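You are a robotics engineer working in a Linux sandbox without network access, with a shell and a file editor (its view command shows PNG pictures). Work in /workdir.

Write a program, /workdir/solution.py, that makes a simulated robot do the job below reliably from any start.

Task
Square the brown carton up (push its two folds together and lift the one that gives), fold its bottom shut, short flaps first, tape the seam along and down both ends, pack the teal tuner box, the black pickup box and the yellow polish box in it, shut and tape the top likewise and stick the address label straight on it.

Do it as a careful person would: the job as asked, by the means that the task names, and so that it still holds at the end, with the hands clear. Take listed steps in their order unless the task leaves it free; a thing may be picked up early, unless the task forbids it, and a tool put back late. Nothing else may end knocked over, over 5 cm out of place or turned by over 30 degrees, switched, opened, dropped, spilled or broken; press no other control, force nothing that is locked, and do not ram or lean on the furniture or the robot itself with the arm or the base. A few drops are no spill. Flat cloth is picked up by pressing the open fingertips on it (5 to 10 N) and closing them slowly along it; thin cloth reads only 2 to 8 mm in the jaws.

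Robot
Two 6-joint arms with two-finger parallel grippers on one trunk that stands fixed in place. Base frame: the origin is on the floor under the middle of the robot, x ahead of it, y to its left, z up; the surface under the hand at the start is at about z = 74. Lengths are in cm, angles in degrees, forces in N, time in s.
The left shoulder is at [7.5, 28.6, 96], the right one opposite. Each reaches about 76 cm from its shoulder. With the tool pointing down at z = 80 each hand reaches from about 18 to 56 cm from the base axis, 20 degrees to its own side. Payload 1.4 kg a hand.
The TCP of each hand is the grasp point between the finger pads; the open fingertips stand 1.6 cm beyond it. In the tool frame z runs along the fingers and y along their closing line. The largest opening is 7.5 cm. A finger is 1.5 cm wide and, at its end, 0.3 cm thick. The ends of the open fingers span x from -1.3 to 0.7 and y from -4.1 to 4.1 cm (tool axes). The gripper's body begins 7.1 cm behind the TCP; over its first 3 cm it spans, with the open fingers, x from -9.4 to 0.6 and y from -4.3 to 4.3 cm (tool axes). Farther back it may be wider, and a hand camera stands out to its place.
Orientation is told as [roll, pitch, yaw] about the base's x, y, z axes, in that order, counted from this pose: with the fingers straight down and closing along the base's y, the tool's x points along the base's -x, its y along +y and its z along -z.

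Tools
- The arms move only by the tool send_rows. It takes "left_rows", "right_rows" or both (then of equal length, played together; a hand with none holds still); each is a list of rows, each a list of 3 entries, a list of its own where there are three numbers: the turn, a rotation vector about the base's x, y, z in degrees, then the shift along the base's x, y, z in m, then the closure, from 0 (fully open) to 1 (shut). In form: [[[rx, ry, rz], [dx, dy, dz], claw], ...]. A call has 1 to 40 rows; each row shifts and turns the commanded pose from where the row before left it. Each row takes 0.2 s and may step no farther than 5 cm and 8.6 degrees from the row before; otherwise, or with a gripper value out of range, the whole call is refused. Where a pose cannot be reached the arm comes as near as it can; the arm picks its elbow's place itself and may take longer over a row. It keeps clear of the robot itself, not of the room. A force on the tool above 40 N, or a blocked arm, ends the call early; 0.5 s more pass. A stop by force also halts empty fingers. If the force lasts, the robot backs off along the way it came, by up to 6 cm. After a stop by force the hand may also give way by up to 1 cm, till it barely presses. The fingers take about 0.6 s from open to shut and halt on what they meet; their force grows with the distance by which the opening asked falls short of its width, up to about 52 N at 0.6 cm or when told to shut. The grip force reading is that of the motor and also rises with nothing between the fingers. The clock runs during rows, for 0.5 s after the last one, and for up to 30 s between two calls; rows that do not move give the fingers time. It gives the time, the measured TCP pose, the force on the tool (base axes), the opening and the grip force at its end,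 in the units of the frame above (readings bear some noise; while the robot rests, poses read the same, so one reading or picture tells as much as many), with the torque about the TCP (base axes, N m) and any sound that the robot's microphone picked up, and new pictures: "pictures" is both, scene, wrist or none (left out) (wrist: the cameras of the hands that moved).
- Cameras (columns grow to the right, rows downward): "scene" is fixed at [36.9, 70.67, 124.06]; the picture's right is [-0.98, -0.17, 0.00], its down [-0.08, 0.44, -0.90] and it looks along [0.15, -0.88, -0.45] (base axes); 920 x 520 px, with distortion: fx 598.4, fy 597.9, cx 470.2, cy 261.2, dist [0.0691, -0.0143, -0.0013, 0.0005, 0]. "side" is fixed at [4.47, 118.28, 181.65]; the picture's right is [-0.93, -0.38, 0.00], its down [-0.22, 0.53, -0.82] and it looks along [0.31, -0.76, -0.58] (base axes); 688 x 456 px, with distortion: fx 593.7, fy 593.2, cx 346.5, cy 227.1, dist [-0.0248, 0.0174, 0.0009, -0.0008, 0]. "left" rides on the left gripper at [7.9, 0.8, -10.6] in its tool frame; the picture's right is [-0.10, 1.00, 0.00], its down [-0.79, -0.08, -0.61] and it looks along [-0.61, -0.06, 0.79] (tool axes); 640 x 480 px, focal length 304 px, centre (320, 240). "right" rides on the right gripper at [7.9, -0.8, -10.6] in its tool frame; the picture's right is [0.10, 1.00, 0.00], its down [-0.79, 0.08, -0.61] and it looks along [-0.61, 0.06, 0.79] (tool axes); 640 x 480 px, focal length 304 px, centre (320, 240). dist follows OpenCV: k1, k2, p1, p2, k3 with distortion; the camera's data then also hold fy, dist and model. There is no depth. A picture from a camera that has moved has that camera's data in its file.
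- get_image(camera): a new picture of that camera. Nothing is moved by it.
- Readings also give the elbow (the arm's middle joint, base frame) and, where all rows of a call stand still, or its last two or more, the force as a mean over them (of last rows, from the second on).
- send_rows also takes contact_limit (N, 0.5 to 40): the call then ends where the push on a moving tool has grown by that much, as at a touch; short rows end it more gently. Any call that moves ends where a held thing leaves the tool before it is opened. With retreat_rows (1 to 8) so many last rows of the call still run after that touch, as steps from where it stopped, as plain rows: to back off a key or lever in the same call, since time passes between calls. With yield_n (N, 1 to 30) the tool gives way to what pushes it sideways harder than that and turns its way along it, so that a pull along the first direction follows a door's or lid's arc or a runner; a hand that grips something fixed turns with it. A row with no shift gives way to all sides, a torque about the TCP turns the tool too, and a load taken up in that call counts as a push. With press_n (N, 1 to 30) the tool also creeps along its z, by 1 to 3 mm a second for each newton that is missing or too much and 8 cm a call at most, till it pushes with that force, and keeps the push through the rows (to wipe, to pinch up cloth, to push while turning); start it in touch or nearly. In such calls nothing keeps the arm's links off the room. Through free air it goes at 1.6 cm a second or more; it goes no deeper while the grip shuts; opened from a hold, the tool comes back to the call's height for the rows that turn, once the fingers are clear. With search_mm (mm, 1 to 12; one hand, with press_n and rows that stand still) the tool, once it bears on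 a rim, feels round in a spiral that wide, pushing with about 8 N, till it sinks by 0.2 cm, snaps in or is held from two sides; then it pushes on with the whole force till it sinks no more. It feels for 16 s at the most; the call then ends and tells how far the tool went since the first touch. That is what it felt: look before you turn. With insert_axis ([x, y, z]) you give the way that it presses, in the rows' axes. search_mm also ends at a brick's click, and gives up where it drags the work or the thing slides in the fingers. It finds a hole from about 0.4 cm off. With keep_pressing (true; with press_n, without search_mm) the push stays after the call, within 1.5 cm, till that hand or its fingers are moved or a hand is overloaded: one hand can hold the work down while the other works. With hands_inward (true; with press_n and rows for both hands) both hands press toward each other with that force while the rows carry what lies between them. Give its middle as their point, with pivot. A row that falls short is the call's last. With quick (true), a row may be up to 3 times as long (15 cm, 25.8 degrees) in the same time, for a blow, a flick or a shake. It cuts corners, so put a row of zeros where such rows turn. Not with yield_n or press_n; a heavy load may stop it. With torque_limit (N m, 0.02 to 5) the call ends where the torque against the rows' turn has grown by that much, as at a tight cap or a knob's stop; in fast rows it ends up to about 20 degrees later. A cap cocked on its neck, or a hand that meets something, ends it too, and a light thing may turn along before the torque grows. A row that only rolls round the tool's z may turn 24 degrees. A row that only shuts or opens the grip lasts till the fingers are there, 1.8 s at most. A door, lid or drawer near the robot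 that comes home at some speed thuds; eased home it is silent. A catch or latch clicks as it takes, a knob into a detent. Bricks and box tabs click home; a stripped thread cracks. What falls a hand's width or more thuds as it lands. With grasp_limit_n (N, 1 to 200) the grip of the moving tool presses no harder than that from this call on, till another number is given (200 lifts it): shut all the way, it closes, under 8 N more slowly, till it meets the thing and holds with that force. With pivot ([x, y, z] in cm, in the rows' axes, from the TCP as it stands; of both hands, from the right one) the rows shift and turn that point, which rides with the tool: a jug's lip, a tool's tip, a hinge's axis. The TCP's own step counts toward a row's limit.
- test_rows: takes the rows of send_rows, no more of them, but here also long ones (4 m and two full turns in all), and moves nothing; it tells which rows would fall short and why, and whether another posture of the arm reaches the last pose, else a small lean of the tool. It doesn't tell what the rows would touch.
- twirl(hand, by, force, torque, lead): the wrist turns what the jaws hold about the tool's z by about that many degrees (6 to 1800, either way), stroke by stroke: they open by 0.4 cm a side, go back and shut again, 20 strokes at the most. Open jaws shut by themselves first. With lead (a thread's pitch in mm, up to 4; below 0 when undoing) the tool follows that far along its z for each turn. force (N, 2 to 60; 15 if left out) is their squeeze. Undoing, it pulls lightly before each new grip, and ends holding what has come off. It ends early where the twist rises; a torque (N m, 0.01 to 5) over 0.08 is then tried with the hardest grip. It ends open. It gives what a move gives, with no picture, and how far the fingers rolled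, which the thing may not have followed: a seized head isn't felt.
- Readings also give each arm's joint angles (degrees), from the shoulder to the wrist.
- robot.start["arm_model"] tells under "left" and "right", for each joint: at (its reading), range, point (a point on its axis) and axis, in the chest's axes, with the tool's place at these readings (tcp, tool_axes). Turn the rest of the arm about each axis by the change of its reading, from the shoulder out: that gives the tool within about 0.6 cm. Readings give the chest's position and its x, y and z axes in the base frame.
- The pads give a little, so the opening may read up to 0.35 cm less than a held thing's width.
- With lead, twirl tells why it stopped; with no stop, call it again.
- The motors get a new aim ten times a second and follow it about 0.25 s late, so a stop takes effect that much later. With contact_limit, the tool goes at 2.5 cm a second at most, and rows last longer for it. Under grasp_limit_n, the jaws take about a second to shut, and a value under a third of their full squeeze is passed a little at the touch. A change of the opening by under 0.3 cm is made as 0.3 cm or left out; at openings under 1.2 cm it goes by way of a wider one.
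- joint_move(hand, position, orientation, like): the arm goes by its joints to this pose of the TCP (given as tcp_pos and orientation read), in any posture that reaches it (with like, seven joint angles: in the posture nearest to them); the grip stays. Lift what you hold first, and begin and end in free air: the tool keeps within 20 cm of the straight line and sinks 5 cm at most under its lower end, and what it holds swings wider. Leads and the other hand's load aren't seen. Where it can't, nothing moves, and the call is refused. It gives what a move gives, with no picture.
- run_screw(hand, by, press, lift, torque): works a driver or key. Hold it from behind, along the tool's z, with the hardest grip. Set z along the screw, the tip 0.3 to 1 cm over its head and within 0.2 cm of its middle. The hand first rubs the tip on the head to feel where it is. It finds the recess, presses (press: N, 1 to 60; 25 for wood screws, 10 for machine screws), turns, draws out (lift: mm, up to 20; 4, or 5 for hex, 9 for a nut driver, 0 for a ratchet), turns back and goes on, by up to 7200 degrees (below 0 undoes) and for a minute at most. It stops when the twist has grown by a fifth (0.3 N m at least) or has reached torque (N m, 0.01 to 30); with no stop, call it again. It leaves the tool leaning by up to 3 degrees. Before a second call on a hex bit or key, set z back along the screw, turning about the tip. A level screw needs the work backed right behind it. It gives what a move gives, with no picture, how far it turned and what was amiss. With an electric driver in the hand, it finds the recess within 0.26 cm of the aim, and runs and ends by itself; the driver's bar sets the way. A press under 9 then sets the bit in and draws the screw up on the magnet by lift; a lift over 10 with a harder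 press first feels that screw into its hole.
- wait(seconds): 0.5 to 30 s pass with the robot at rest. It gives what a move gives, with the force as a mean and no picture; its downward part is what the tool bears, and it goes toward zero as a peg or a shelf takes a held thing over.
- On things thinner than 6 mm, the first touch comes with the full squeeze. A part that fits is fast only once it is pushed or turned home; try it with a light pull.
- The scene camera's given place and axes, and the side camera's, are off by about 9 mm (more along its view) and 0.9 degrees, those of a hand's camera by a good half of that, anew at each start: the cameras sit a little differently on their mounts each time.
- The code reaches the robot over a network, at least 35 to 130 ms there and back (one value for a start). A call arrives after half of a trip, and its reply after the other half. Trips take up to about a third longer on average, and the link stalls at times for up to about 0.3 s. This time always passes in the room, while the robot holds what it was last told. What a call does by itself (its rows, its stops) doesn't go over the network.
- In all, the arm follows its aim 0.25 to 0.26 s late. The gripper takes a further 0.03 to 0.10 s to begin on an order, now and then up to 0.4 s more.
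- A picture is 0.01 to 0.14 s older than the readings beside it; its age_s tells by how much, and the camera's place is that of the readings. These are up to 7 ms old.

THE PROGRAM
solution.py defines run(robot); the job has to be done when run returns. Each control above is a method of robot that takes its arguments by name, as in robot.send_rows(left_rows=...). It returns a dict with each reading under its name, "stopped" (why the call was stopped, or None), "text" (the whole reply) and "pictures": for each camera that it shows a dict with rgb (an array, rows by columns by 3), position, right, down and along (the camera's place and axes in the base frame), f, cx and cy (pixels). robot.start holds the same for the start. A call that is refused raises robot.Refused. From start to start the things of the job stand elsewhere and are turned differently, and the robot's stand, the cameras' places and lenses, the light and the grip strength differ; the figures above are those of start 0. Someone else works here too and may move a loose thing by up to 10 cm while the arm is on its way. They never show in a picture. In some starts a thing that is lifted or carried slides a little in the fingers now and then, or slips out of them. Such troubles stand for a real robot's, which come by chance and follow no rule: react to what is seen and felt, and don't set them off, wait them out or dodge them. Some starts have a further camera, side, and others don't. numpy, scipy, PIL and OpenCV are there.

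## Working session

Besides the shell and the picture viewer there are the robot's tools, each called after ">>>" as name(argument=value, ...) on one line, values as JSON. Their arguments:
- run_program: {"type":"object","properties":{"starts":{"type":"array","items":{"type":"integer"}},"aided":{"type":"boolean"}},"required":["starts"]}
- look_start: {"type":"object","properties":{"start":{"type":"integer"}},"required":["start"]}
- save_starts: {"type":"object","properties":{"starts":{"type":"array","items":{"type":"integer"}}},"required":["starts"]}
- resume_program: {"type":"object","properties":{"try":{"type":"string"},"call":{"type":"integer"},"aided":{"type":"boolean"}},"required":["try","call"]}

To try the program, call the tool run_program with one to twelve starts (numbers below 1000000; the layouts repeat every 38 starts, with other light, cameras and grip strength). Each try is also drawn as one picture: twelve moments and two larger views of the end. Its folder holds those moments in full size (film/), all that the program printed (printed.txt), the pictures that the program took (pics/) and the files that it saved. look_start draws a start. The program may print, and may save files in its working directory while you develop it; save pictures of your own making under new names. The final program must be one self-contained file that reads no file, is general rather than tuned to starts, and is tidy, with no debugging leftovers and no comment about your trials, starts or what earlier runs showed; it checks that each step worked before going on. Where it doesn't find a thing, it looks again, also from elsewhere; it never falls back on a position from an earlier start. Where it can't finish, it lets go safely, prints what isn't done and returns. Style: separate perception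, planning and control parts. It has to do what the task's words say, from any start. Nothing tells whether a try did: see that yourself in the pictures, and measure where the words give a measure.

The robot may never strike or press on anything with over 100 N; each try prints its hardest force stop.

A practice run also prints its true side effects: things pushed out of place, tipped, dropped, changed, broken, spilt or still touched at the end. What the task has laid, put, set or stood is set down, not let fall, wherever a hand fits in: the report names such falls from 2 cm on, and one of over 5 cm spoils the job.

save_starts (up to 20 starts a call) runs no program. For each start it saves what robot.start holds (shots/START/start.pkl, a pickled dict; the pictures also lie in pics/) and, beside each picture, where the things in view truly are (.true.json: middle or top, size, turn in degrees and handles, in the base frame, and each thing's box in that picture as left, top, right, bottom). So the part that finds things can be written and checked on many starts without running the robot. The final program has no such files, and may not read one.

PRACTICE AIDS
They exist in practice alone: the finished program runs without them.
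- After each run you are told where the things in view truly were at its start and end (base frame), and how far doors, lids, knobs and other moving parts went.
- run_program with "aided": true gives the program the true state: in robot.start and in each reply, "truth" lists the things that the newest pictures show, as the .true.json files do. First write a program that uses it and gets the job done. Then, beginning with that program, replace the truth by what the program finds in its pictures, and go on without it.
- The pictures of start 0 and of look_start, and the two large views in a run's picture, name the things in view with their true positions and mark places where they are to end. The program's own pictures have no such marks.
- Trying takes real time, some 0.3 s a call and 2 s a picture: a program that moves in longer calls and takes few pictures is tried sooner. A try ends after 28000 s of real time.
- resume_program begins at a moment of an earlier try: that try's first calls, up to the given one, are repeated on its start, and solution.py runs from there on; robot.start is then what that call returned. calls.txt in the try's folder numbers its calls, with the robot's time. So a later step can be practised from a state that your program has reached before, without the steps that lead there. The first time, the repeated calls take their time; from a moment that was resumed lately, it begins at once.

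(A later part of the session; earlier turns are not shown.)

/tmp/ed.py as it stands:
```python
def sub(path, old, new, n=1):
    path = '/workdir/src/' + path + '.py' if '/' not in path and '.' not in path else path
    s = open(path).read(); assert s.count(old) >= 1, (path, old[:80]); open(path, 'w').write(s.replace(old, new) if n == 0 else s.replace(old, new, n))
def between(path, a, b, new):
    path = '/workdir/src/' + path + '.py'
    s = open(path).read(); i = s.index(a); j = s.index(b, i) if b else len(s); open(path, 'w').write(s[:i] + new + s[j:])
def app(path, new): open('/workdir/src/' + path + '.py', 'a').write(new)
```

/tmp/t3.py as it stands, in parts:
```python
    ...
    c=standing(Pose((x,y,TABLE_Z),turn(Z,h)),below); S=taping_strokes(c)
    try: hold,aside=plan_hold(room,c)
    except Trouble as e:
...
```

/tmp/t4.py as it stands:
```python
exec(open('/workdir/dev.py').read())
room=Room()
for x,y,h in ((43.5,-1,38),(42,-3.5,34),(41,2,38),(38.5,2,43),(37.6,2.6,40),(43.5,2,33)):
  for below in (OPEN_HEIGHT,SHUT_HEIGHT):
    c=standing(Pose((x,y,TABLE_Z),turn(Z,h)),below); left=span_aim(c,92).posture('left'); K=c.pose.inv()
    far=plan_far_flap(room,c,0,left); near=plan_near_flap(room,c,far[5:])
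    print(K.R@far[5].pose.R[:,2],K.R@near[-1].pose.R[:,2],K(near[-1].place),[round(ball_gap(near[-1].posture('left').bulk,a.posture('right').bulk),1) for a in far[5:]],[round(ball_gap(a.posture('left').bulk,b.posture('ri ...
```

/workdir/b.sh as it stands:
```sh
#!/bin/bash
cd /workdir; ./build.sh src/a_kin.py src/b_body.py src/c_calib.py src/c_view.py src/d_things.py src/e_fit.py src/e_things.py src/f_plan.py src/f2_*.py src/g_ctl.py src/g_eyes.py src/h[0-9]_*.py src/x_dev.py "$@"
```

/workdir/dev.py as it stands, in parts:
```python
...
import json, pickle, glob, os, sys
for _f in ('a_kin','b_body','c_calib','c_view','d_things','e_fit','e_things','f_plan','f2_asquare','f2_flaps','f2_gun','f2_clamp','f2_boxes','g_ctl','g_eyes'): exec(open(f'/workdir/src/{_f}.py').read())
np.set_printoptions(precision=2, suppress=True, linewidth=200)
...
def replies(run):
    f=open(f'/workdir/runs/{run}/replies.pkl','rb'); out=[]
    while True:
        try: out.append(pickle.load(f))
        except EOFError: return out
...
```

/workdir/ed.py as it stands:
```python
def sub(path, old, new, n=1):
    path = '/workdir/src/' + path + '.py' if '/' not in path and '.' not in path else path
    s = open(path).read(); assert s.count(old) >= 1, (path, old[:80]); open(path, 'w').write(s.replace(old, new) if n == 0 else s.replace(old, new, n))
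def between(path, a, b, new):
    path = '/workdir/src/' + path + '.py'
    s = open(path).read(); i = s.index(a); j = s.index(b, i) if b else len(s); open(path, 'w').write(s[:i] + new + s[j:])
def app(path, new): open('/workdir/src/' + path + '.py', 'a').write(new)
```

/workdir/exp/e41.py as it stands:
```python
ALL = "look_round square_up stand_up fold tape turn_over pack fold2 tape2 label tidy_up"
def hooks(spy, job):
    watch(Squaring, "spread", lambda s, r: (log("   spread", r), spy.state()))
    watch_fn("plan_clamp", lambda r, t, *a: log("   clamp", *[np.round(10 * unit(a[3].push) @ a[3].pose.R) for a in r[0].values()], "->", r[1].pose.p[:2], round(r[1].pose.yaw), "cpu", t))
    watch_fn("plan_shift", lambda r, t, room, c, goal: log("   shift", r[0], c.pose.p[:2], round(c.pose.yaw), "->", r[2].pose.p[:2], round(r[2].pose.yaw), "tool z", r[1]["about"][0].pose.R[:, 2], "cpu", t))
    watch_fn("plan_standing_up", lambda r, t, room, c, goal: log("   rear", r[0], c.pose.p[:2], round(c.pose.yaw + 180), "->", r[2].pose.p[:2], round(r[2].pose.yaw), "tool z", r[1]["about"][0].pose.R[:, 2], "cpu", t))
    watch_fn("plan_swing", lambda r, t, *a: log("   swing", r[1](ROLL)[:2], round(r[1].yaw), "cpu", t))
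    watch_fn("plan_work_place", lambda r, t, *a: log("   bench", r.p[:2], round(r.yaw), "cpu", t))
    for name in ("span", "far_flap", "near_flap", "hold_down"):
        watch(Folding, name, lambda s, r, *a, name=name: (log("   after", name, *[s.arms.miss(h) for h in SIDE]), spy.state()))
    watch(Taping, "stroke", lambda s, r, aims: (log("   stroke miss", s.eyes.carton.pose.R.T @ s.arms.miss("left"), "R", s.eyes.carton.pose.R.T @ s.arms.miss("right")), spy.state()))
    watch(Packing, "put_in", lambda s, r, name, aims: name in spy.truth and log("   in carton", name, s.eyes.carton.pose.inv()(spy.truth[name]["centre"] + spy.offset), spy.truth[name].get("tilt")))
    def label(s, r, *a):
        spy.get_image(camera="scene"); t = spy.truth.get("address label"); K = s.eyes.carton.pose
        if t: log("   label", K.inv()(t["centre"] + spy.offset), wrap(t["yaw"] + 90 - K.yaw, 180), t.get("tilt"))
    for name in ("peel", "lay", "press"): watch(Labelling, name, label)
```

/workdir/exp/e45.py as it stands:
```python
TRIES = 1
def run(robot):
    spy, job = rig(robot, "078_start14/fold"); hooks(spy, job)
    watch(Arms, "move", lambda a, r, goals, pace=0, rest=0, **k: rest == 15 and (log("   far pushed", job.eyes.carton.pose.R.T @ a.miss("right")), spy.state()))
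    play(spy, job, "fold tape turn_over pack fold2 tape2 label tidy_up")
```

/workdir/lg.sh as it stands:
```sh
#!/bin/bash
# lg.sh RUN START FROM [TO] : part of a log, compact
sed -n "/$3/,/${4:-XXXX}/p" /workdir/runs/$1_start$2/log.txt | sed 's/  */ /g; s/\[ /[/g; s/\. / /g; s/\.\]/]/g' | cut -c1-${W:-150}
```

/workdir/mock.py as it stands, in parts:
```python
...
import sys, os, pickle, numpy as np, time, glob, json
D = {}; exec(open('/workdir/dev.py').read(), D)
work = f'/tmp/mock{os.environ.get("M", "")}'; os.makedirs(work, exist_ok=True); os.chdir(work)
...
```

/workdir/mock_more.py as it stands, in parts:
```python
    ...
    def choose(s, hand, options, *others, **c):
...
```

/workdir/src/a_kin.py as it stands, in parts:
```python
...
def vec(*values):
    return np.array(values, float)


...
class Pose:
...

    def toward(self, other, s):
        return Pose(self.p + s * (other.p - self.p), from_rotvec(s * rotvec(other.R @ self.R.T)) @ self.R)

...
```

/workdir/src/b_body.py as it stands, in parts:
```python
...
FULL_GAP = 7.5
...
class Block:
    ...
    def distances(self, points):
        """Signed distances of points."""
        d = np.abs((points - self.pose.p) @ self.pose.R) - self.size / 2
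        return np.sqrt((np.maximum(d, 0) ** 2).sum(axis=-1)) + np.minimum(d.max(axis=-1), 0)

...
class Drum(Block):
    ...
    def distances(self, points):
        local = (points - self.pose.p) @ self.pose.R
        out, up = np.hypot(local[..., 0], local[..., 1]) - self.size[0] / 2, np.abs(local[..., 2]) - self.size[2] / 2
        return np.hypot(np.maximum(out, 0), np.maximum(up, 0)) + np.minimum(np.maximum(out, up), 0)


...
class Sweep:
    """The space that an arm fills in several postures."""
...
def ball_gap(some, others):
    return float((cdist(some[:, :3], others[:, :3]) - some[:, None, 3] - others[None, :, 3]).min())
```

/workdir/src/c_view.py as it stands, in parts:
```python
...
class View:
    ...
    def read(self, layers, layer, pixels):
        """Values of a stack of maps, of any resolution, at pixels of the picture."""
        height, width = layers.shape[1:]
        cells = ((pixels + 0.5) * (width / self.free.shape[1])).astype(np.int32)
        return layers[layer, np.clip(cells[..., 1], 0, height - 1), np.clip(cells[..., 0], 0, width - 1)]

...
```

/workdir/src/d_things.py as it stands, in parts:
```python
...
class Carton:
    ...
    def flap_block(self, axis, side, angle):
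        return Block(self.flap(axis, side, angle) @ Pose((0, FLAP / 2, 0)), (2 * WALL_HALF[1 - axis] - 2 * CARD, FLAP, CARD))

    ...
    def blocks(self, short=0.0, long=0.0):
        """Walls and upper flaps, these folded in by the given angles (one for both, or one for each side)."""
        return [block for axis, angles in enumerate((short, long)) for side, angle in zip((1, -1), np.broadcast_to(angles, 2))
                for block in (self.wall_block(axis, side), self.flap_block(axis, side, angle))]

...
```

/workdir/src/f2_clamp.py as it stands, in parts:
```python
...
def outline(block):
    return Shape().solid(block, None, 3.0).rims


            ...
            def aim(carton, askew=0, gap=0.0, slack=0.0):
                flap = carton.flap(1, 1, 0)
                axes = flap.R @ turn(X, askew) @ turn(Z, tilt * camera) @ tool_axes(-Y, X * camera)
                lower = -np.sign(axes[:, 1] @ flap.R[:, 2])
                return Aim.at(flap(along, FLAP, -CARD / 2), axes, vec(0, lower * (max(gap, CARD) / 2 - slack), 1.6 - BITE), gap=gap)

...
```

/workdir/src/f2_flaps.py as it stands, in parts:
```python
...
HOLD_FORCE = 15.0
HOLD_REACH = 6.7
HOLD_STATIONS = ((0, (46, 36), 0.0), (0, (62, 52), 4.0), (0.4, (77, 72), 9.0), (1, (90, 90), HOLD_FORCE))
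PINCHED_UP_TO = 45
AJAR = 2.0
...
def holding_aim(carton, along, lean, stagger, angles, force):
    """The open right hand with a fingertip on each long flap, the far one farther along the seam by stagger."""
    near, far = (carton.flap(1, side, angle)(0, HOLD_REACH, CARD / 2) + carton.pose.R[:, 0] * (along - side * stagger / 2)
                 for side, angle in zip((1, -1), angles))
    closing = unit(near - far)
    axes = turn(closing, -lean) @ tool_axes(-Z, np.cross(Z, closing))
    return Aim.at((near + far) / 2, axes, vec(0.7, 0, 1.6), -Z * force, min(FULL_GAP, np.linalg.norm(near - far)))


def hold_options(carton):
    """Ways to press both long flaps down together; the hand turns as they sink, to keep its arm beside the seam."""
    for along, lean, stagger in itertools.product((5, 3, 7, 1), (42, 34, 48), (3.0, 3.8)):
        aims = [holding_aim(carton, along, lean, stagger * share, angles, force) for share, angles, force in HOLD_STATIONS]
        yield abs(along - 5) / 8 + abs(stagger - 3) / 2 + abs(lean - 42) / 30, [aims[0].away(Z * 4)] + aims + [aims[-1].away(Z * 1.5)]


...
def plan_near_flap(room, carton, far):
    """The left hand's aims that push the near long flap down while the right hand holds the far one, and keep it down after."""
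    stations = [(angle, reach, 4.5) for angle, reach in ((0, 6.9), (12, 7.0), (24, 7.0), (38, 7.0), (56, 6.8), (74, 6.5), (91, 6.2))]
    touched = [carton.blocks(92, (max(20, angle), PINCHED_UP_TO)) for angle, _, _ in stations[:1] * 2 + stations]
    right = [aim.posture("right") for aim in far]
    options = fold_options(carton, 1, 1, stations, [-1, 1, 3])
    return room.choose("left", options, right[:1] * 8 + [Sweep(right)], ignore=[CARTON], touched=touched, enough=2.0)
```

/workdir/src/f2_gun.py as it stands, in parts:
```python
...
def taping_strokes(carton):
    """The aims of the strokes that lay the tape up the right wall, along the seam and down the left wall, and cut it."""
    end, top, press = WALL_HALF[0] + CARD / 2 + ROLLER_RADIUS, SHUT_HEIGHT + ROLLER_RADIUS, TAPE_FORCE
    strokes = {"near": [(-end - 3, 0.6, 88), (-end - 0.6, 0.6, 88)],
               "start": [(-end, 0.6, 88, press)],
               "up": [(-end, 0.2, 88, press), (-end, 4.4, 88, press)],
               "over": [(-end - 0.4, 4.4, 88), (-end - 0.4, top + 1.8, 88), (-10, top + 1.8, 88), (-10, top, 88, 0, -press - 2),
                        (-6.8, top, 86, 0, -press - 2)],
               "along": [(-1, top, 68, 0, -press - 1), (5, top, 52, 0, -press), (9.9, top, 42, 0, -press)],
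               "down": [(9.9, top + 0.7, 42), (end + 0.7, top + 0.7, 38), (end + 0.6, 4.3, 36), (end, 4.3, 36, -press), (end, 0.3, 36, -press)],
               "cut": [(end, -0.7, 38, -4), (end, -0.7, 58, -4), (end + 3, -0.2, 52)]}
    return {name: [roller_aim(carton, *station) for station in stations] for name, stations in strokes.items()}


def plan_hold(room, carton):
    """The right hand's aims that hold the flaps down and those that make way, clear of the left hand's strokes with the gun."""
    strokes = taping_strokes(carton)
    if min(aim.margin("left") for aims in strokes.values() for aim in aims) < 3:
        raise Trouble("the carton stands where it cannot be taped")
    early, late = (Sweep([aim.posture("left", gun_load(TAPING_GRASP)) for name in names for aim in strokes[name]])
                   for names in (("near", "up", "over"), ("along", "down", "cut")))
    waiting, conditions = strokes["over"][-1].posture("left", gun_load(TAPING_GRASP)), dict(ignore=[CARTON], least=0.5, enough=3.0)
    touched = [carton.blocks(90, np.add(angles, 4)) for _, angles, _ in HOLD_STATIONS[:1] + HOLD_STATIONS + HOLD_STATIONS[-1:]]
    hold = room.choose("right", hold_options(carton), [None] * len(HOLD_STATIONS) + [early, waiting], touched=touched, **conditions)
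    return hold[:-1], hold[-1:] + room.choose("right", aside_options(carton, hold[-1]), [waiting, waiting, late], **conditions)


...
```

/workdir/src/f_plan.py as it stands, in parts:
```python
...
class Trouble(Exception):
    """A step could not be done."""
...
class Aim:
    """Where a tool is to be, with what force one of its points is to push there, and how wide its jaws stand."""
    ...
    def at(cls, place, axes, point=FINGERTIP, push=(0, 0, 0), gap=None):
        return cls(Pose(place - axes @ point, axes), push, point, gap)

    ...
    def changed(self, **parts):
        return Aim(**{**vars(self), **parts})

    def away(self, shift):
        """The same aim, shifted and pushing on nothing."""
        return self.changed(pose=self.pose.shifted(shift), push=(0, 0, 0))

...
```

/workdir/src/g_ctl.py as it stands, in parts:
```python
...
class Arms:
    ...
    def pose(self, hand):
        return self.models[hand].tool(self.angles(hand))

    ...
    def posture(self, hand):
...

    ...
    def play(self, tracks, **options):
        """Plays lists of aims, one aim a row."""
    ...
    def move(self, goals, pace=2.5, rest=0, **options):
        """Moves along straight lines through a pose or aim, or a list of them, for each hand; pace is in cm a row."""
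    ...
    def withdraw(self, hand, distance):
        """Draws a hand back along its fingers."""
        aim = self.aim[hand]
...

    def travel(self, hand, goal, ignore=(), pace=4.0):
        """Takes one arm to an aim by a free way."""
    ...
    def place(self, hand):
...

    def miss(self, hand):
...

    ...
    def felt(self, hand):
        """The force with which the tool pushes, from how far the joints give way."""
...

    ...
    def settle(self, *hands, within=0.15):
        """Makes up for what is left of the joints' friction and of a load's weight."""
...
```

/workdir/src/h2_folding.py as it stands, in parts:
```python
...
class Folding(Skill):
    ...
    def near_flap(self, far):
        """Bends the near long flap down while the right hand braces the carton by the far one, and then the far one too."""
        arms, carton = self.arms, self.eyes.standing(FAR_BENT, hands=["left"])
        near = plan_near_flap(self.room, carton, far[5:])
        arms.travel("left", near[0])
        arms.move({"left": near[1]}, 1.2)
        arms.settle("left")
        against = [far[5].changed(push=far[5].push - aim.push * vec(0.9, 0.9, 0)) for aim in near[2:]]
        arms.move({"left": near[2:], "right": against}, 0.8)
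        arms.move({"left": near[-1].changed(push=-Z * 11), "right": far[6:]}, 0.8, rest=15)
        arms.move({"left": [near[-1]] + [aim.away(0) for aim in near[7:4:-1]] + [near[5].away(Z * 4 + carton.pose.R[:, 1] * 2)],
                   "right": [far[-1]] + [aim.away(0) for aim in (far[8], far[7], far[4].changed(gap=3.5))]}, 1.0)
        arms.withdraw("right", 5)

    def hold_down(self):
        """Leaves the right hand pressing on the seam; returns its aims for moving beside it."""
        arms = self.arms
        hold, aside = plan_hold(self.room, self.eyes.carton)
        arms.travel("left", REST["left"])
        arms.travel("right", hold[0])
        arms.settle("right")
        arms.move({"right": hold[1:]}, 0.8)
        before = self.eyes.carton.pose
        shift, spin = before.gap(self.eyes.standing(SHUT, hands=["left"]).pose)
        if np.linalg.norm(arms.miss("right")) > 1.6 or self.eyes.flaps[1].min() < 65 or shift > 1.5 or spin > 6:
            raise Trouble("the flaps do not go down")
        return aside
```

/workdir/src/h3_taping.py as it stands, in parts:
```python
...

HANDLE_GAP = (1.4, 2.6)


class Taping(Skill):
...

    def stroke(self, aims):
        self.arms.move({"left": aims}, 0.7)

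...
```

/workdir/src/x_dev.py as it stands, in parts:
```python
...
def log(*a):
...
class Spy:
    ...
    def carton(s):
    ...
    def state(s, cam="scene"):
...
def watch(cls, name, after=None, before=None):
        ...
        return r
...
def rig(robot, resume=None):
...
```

```bash
cd /workdir && cat > /tmp/p.py <<'E'
from ed import *
between('h2_folding','        arms.move({"left": near[-1].changed(push=-Z * 11)','    def hold_down(self):','''        pin = near[-1].closed_on_point(1.0).changed(push=-Z * 11)
        arms.move({"left": pin}, 0.8)
        arms.move({"right": far[6:]}, 0.8, rest=15)
        arms.move({"right": [aim.away(0) for aim in (far[8], far[7], far[4].changed(gap=3.5))]}, 1.0)
        arms.withdraw("right", 5)
        arms.move({"left": [near[-1]] + [aim.away(0) for aim in near[7:4:-1]] + [near[5].away(Z * 4 + carton.pose.R[:, 1] * 2)]}, 1.2)

''')
sub('f_plan','''    def toward(self, other, s):
        def between(a, b):''','''    def closed_on_point(self, gap):
        """The same aim with the jaws narrower, the finger that has its point staying in place."""
        return Aim.at(self.place, self.pose.R, self.point - Y * np.sign(self.point[1]) * (self.gap - gap) / 2, self.push, gap)

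    def toward(self, other, s):
        def between(a, b):''')
sub('f2_flaps','HOLD_STATIONS = ((0, (46, 36), 0.0), (0, (62, 52), 4.0), (0.4, (77, 72), 9.0), (1, (90, 90), HOLD_FORCE))\n','')
sub('f2_flaps','def hold_options(carton):','''def hold_stations(far):
    """How far the hand has turned, the angles of the near and the far flap, and the force, while both are pressed down."""
    return (0, (48, np.clip(far, 28, 48)), 0.0), (0, (62, 54), 4.0), (0.4, (77, 73), 9.0), (1, (90, 90), HOLD_FORCE)


def hold_options(carton, stations):''')
sub('f2_flaps','in HOLD_STATIONS]','in stations]')
sub('f2_flaps','''    return Aim.at((near + far) / 2, axes, vec(0.7, 0, 1.6), -Z * force, min(FULL_GAP, np.linalg.norm(near - far)))''','''    return Aim.at((near + far) / 2, axes, vec(0.7, 0, 1.6), -Z * force, min(FULL_GAP, np.linalg.norm(near - far)) if force else FULL_GAP)''')
sub('f2_gun','def plan_hold(room, carton):','def plan_hold(room, carton, far):')
between('f2_gun','    touched = [carton.blocks(90, np.add','    return hold[:-1]','''    stations = hold_stations(far)
    touched = [carton.blocks(90, np.add(angles, 8)) for _, angles, _ in stations[:1] + stations + stations[-1:]]
    hold = room.choose("right", hold_options(carton, stations), [None] * len(stations) + [early, waiting], touched=touched, **conditions)
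''')
sub('h2_folding','plan_hold(self.room, self.eyes.carton)','plan_hold(self.room, self.eyes.carton, self.eyes.flaps[1, 1])')
sub('f2_flaps','''    right = [aim.posture("right") for aim in far]
''','''    right = [aim.posture("right") for aim in far]
''')
E
python3 /tmp/p.py; ./b.sh exp/e41.py exp/e45.py; sed -i 's/plan_hold(room,c)/plan_hold(room,c,38 if x>40 else 30)/' /tmp/t3.py; OMP_NUM_THREADS=1 python3 /tmp/t3.py | sed "s/np.float64//g; s/[()']//g" | cut -c1-100 | grep -v "^  "; cat >> /tmp/t4.py <<'E'
    pin=near[-1].closed_on_point(1.0); print('     pin vs far flap', [round(float(c.flap_block(1,-1,a).distances(pin.posture('left').outline[:,:3]).min()),1) for a in (45,55,65,75,85)], round(ball_gap(pin.posture('left').bulk,Sweep([a.posture('right') for a in far[5:]]).bulk),1))
E
OMP_NUM_THREADS=1 python3 /tmp/t4.py | grep pin | head -3
```

```text
43.5, -1, 38 13.2 [3.   0.   5.27] 4.8 [ 0.41  0.53 -0.74] [34, 46, 49, 47, 30] L 32
43.5, -1, 38 5.27 [5.   0.   5.27] 4.8 [ 0.41  0.53 -0.74] [47, 56, 58, 55, 36] L 12
42, -3.5, 34 13.2 [5.   0.   5.27] 4.8 [ 0.41  0.53 -0.74] [37, 49, 52, 52, 36] L 29
42, -3.5, 34 5.27 [5.   0.   5.27] 4.8 [ 0.41  0.53 -0.74] [59, 69, 71, 69, 51] L 12
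41, 2, 38 13.2 [5.   0.   5.27] 4.8 [ 0.41  0.53 -0.74] [26, 38, 41, 41, 26] L 28
41, 2, 38 5.27 [5.   0.   5.27] 4.2 [ 0.47  0.48 -0.74] [48, 56, 58, 59, 46] L 10
38.5, 2, 43 13.2 [5.   0.   5.27] 4.8 [ 0.41  0.53 -0.74] [32, 44, 48, 47, 31] L 29
38.5, 2, 43 5.27 [5.   0.   5.27] 4.2 [ 0.47  0.48 -0.74] [54, 63, 67, 66, 52] L 9
37.6, 2.6, 40 13.2 [ 5.   -0.    5.27] 4.2 [ 0.47  0.48 -0.74] [33, 45, 49, 52, 42] L 25
37.6, 2.6, 40 5.27 [ 5.   -0.    5.27] 4.2 [ 0.47  0.48 -0.74] [55, 65, 68, 69, 57] L 9
43.5, 2, 33 13.2 [ 5.   -0.    5.27] 4.2 [ 0.47  0.48 -0.74] [19, 30, 32, 35, 26] L 19
43.5, 2, 33 5.27 [ 5.   -0.    5.27] 4.2 [ 0.47  0.48 -0.74] [39, 48, 49, 51, 40] L 10
     pin vs far flap [4.5, 3.4, 2.4, 1.4, 0.9] 2.0
     pin vs far flap [4.7, 3.5, 2.4, 1.4, 0.9] 2.1
     pin vs far flap [4.5, 3.4, 2.4, 1.4, 0.9] 2.0
```

>>> resume_program(try="runs/078_start14", call=116, aided=true)

```text
start 14: the program ran to its end; ended at 450 s after 103 calls; force stops 1, the hardest at 44 N; side effects: none; picture: runs/084_start14/film.png
truly, at the start (base frame, cm): brown carton middle [47.8, 10.9, 74.2], turned -115.0 degrees; teal tuner box middle [43.5, -26.5, 76.0], turned -91.0 degrees; brown carton inside top [43.8, 12.8, 82.3], turned -115.0 degrees; black pickup box middle [33.6, -26.1, 75.7], turned -97.0 degrees; yellow polish box middle [52.6, -26.4, 75.7], turned 72.0 degrees; address label middle [63.3, -31.3, 81.5], turned -107.0 degrees; brown carton right wall middle [39.7, -6.3, 74.5], turned to 2.0 degrees (shut 90.0, open 0.0); brown carton back bottom flap middle [32.7, 0.3, 75.1], turned to 0.0 degrees (shut 90.0, open 0.0); brown carton front bottom flap middle [39.5, 14.8, 74.2], turned to 0.0 degrees (shut 90.0, open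 0.0); brown carton left bottom flap middle [41.2, 17.3, 74.8], turned to 0.0 degrees (shut 90.0, open 0.0); brown carton right top flap middle [47.6, -10.1, 74.5], turned to -0.0 degrees (shut 90.0, open 0.0); brown carton back wall middle [41.0, -3.6, 75.1], turned to 178.0 degrees (shut 90.0, open 0.0); brown carton right bottom flap middle [31.8, -2.6, 74.5], turned to -0.0 degrees (shut 90.0, open 0.0); brown carton back top flap middle [49.2, -7.5, 75.1], turned to 0.0 degrees (shut 90.0, open 0.0); brown carton left wall middle [49.1, 13.6, 74.8], turned to 2.0 degrees (shut 90.0, open 0.0); brown carton front top flap middle [56.1, 7.0, 74.2], turned to 0.0 degrees (shut 90.0, open 0.0)
truly, at the end (base frame, cm): brown carton middle [46.4, 10.6, 87.1], turned -161.0 degrees; teal tuner box middle [43.5, -26.5, 76.0], turned -91.0 degrees; brown carton inside top [49.0, 2.9, 91.6], turned -161.0 degrees; black pickup box middle [33.6, -26.1, 75.7], turned -97.0 degrees; yellow polish box middle [52.6, -26.4, 75.7], turned 72.0 degrees; address label middle [63.3, -31.3, 81.5], turned -107.0 degrees; red tape gun middle [35.0, 26.8, 76.9], turned 53.0 degrees; brown carton front bottom flap middle [47.7, 6.8, 92.2], turned to 90.3 degrees (shut 90.0, open 0.0); grey bar magnet middle [37.5, 48.5, 74.4], turned -90.0 degrees; brown carton right bottom flap middle [42.0, 0.4, 91.8], turned to 90.0 degrees (shut 90.0, open 0.0); brown carton right wall middle [38.1, -0.8, 87.1], turned to 87.6 degrees (shut 90.0, open 0.0); brown carton back wall middle [51.0, -5.1, 87.1], turned to 92.4 degrees (shut 90.0, open 0.0); brown carton front top flap middle [46.5, 10.3, 78.0], turned to 4.2 degrees (shut 90.0, open 0.0); brown carton back bottom flap middle [49.7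, -1.2, 92.2], turned to 90.1 degrees (shut 90.0, open 0.0); wound coil middle [49.0, 48.0, 74.7], turned -90.0 degrees; brown carton left bottom flap middle [55.4, 5.2, 91.8], turned to 90.0 degrees (shut 90.0, open 0.0)
truly, parts that move: brown carton right wall turns from 90 (shut) to 0 (open) degrees: 2 at the start, 2 to 89.4 on the way, 87.6 at the end; brown carton back bottom flap turns from 90 (shut) to 0 (open) degrees: 0 at the start, -1.5 to 90.3 on the way, 90.1 at the end; brown carton front bottom flap turns from 90 (shut) to 0 (open) degrees: 0 at the start, -1.5 to 90.3 on the way, 90.3 at the end; brown carton left bottom flap turns from 90 (shut) to 0 (open) degrees: 0 at the start, 0 to 94.7 on the way, 90 at the end; brown carton right top flap turns from 90 (shut) to 0 (open) degrees: -0 at the start, -0.1 to -0 on the way, -0.1 at the end; brown carton back wall turns from 90 (shut) to 0 (open) degrees: 178 at the start, 90.6 to 178 on the way, 92.4 at the end; brown carton right bottom flap turns from 90 (shut) to 0 (open) degrees: -0 at the start, -0 to 99.9 on the way, 90 at the end; brown carton back top flap turns from 90 (shut) to 0 (open) degrees: 0 at the start, -3.8 to 2.3 on the way, -3.8 at the end
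trouble in tape the left arm was stopped
```

```bash
cd /workdir && W=220 ./lg.sh 084 14 "far pushed" "MISHAP" | grep -v "note\|agree \["; python3 - <<'E'
import sys; sys.argv=['']
exec(open('/workdir/dev.py').read())
for n,r,T in replies('084_start14'):
    if r.get('heard') and n>185: print(n, r['heard'])
E
```

```text
 far pushed [-0.2 -0.8 0.8]
 TRUE [42.3 -1.2 87.1] 36.0 up 180 wall 88.6 B [90, 95, 90, 78] T [0, 0, 5, 2]
#154 t319 r [38.6 -10.4 97.3] F4 g3.5 w 88.6 
#155 t320 r [34.3 -11.8 99.3] F4 g3.5 w 88.6 
#156 t323 l [40.3 2.1 103 ] F1 g4.52 w 88.7 
 after near_flap [0.2 0.1 -0.2] [0.1 -0.1 0.1]
 TRUE [42.7 -1.8 87.1] 36.0 up 180 wall 88.7 B [88, 88, 52, 41] T [0, 0, 1, 1]
#158 t325 l [36.6 11.2 104.5] F4 g4.52 w 88.7 
#160 t329 r [33.8 -8.7 106 ] F6 g3.5 w 88.7 
 SEEN [42.7 -1.9 87.2] 36.1 shear 2 [87 87 54 42] agree 0.26 views 2 cpu 1.86
 TRUE [42.7 -1.8 87.1] 36.0 up 180 wall 88.7 B [88, 88, 52, 41] T [0, 0, 1, 1]
== tape from call 161 cpu 21
#162 t334 l [30.7 32.1 102.3] F3 g4.52 w 88.7 
#163 t336 r [47.5 1.2 102.1] F5 g7.49 w 88.7 
#164 t337 r [47.6 1.4 102 ] F3 g7.49 w 88.7 
#165 t338 r [47.4 1.4 101.5] F2 g7.49 w 88.7 
#166 t339 r [47.6 1.3 101.8] F2 g7.49 w 88.7 
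#167 t345 r [46.1 0.7 92.6] F20 g4.33 w 89.2 
#168 t348 l [37 10.7 104.5] F3 g4.52 w 89.2 
 SEEN [42.4 -1.8 87.2] 35.2 shear 0 [90 90 93 90] agree 0.23 views 1 cpu 0.38
 TRUE [42.4 -1.6 87.1] 36.0 up 180 wall 89.2 B [90, 90, 90, 90] T [0, 0, 1, 1]
 after hold_down [0.2 0.2 -0.2] [-0.5 -0.8 0 ]
 TRUE [42.4 -1.6 87.1] 36.0 up 180 wall 89.2 B [90, 90, 90, 90] T [0, 0, 1, 1]
 swing [36 30] 53 cpu 0.07
#171 t352 l [38.3 32 81 ] F1 g6.04 w 89.3 
#173 t353 l [38.6 31.7 74.9] F2 g6.04 w 89.3 
#174 t355 l [38.6 31.7 74.8] F1 g2.17 w 89.3 
#175 t358 l [30.9 18.5 74.8] F4 g2.17 w 89.3 
#176 t360 l [30.8 18.5 74.8] F3 g5.97 w 89.3 
#177 t362 l [30.7 18.6 80.7] F2 g5.97 w 89.3 
#179 t368 l [32.3 20.6 80.7] F3 g5.97 w 89.4 
#181 t370 l [32.4 20.6 74.7] F3 g5.97 w 89.4 
#182 t371 l [32.4 20.6 74.6] F3 g2.17 w 89.4 
#183 t373 l [32.2 20.7 81.6] F6 g2.17 w 89.4 
#184 t380 l [27.5 -11.8 107.4] F1 g2.17 w 89.4 
#185 t381 l [29.4 -10.5 107.6] F5 g2.17 w 89.4 
#186 t382 l [29.2 -10.5 108.1] F6 g2.17 w 89.4 
#187 t382 l [29.2 -10.5 108.7] F3 g2.17 w 89.4 
#188 t383 l [29.3 -10.6 108.6] F6 g2.17 w 89.4 
#189 t385 l [30.8 -9.6 108.7] F7 g2.17 w 89.4 heard: rip
 stroke miss [1.9 0.1 0.1] R [-0 -0.3 -0 ]
 TRUE [43.2 -1 87.1] 36.0 up 180 wall 89.4 B [90, 90, 90, 90] T [0, 0, 1, 1]
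#191 t387 l [30.8 -9.5 112.2] F8 g2.17 w 89.4 heard: rip
 stroke miss [1.8 0.3 -0.3] R [0 -0.3 -0 ]
 TRUE [43.2 -1 87.1] 36.0 up 180 wall 89.4 B [90, 90, 90, 90] T [0, 0, 1, 1]
#193 t392 l [34.1 -7.6 109.2] F8 g2.17 w 89.4 heard: rip
 stroke miss [-4.1 4.4 -5.1] R [0 -0.2 -0 ]
 TRUE [43.2 -0.9 87.1] 36.0 up 180 wall 89.4 B [90, 90, 90, 90] T [0, 0, 1, 1]
#195 t400 r [46.1 -5.4 92.1] F19 g0.0 w 89.4 heard: snap
#196 t405 l [46.8 -0.6 109.3] F15 g2.17 w 87.6 
#197 t411 l [62.8 9.1 109.7] F7 g2.2 w 87.6 heard: rip, rip
 stroke miss [0.7 -0.9 -0.4] R [1.8 -0.7 -0 ]
 TRUE [49.3 1.6 87.1] 20.0 up 180 wall 87.6 B [90, 90, 90, 90] T [0, 0, 0, 0]
#199 t416 l [63.6 10.1 103.1] F6 g2.17 w 87.6 
 stroke miss [-6 1.6 5.7] R [1.8 -0.7 0 ]
 TRUE [49.3 1.6 87.1] 20.0 up 180 wall 87.6 B [90, 90, 90, 90] T [0, 0, 0, 0]
#201 t421 l [64.3 10.5 108.3] F10 g2.36 w 87.6 
 stroke miss [-3.1 -1.6 5.1] R [1.8 -0.7 0.1]
 TRUE [49.3 1.6 87.1] 20.0 up 180 wall 87.6 B [90, 90, 90, 90] T [0, 0, 0, 0]
#203 t422 r [46.4 -4.7 93.9] F1 g0.0 w 87.6 
#204 t426 l [61.3 11.9 108.8] F5 g2.13 w 87.6 stopped in row 11 (left hand): the force on the tool passed its limit at 44 N (the readings are from after the stop); the commanded pose is now the measured one heard: snap s
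! MISHAP the left arm was stopped ['tape:2607', 'lay_down:2434', 'travel:1884', 'play:1844']
189 rip
191 rip
193 rip
195 snap
197 rip, rip
204 snap
```

```bash
cd /workdir && cat > /tmp/p.py <<'E'
from ed import *
between('h3_taping','    def stroke(self, aims):',None,'''    def stroke(self, aims, strict=True):
        """Takes the roller through some aims; the right hand, which holds the carton, pushes against it."""
        arms = self.arms
        braces = [arms.aim["right"].changed(push=-Z * HOLD_FORCE - aim.push * vec(BRACING, BRACING, 0)) for aim in aims]
        arms.move({"left": aims, "right": braces}, 0.7)
        if strict and np.linalg.norm(arms.miss("left")) > 2.8:
            raise Trouble("the roller has left its track")

    def tape(self, aside):
        """Tapes the seam while the right hand holds the flaps down; aside are its aims for making way."""
        arms, strokes = self.arms, taping_strokes(self.eyes.carton)
        arms.travel("left", strokes["near"][0])
        arms.move({"left": strokes["near"][1]}, 1.0)
        arms.settle("left")
        for name in ("start", "up", "over"):
            self.stroke(strokes[name])
        arms.settle("left", within=0.25)
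        for name in ("land", "on"):
            self.stroke(strokes[name])
        arms.move({"right": aside}, 1.0)
        for name in ("along", "beyond"):
            self.stroke(strokes[name])
        arms.settle("left", within=0.25)
        for name in ("meet", "down"):
            self.stroke(strokes[name])
        self.stroke(strokes["cut"], strict=False)
        arms.move({"right": aside[-2]}, 1.5)
''')
sub('h3_taping','HANDLE_GAP = (1.4, 2.6)\n','HANDLE_GAP = (1.4, 2.6)\nBRACING = 0.65\n')
between('f2_gun','               "over": [','               "cut":','''               "over": [(-end - 0.4, 4.4, 88), (-end - 0.4, top + 1.5, 88), (-9.7, top + 1.2, 88)],
               "land": [(-9.7, top, 88), (-9.7, top, 88, 0, -press)],
               "on": [(-6.8, top, 86, 0, -press - 1)],
               "along": [(-1, top, 68, 0, -press - 1), (5, top, 52, 0, -press), (9.9, top, 42, 0, -press)],
               "beyond": [(9.9, top + 0.7, 42), (end + 0.9, top + 0.7, 38), (end + 0.8, 4.2, 36)],
               "meet": [(end, 4.2, 36), (end, 4.2, 36, -press)],
               "down": [(end, 0.3, 36, -press)],
''')
sub('f2_gun','''(("near", "up", "over"), ("along", "down", "cut")))''','''(("near", "up", "over", "on"), ("along", "beyond", "down", "cut")))''')
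sub('f2_gun','''waiting, conditions = strokes["over"][-1]''','''waiting, conditions = strokes["on"][-1]''')
sub('exp/e41.py','lambda s, r, aims: (log("   stroke miss"','lambda s, r, aims, **k: (log("   stroke miss"')
sub('exp/e41.py','''s.arms.miss("right")), spy.state()))
    watch(Packing''','''s.arms.miss("right"), "felt", s.eyes.carton.pose.R.T @ s.arms.felt("left")), spy.state() if DETAIL else 0))
    watch(Packing''')
sub('exp/e41.py','def hooks(','DETAIL = False\ndef hooks(')
E
python3 /tmp/p.py; cat > exp/e45.py <<'E'
TRIES = 1; DETAIL = True
def run(robot):
    spy, job = rig(robot, "084_start14/tape"); hooks(spy, job)
    play(spy, job, "tape turn_over pack fold2 tape2 label tidy_up")
E
./b.sh exp/e41.py exp/e45.py; tail -3 runs/084_start14/calls.txt | cut -c1-150; grep -n "^16[0-2]" runs/084_start14/calls.txt | cut -c1-150
```

```text
217 445.4 s get_image
218 449.8 s send_rows
219 449.9 s get_image
160:160 329.4 s send_rows
161:161 329.5 s get_image
162:162 334.3 s send_rows
```

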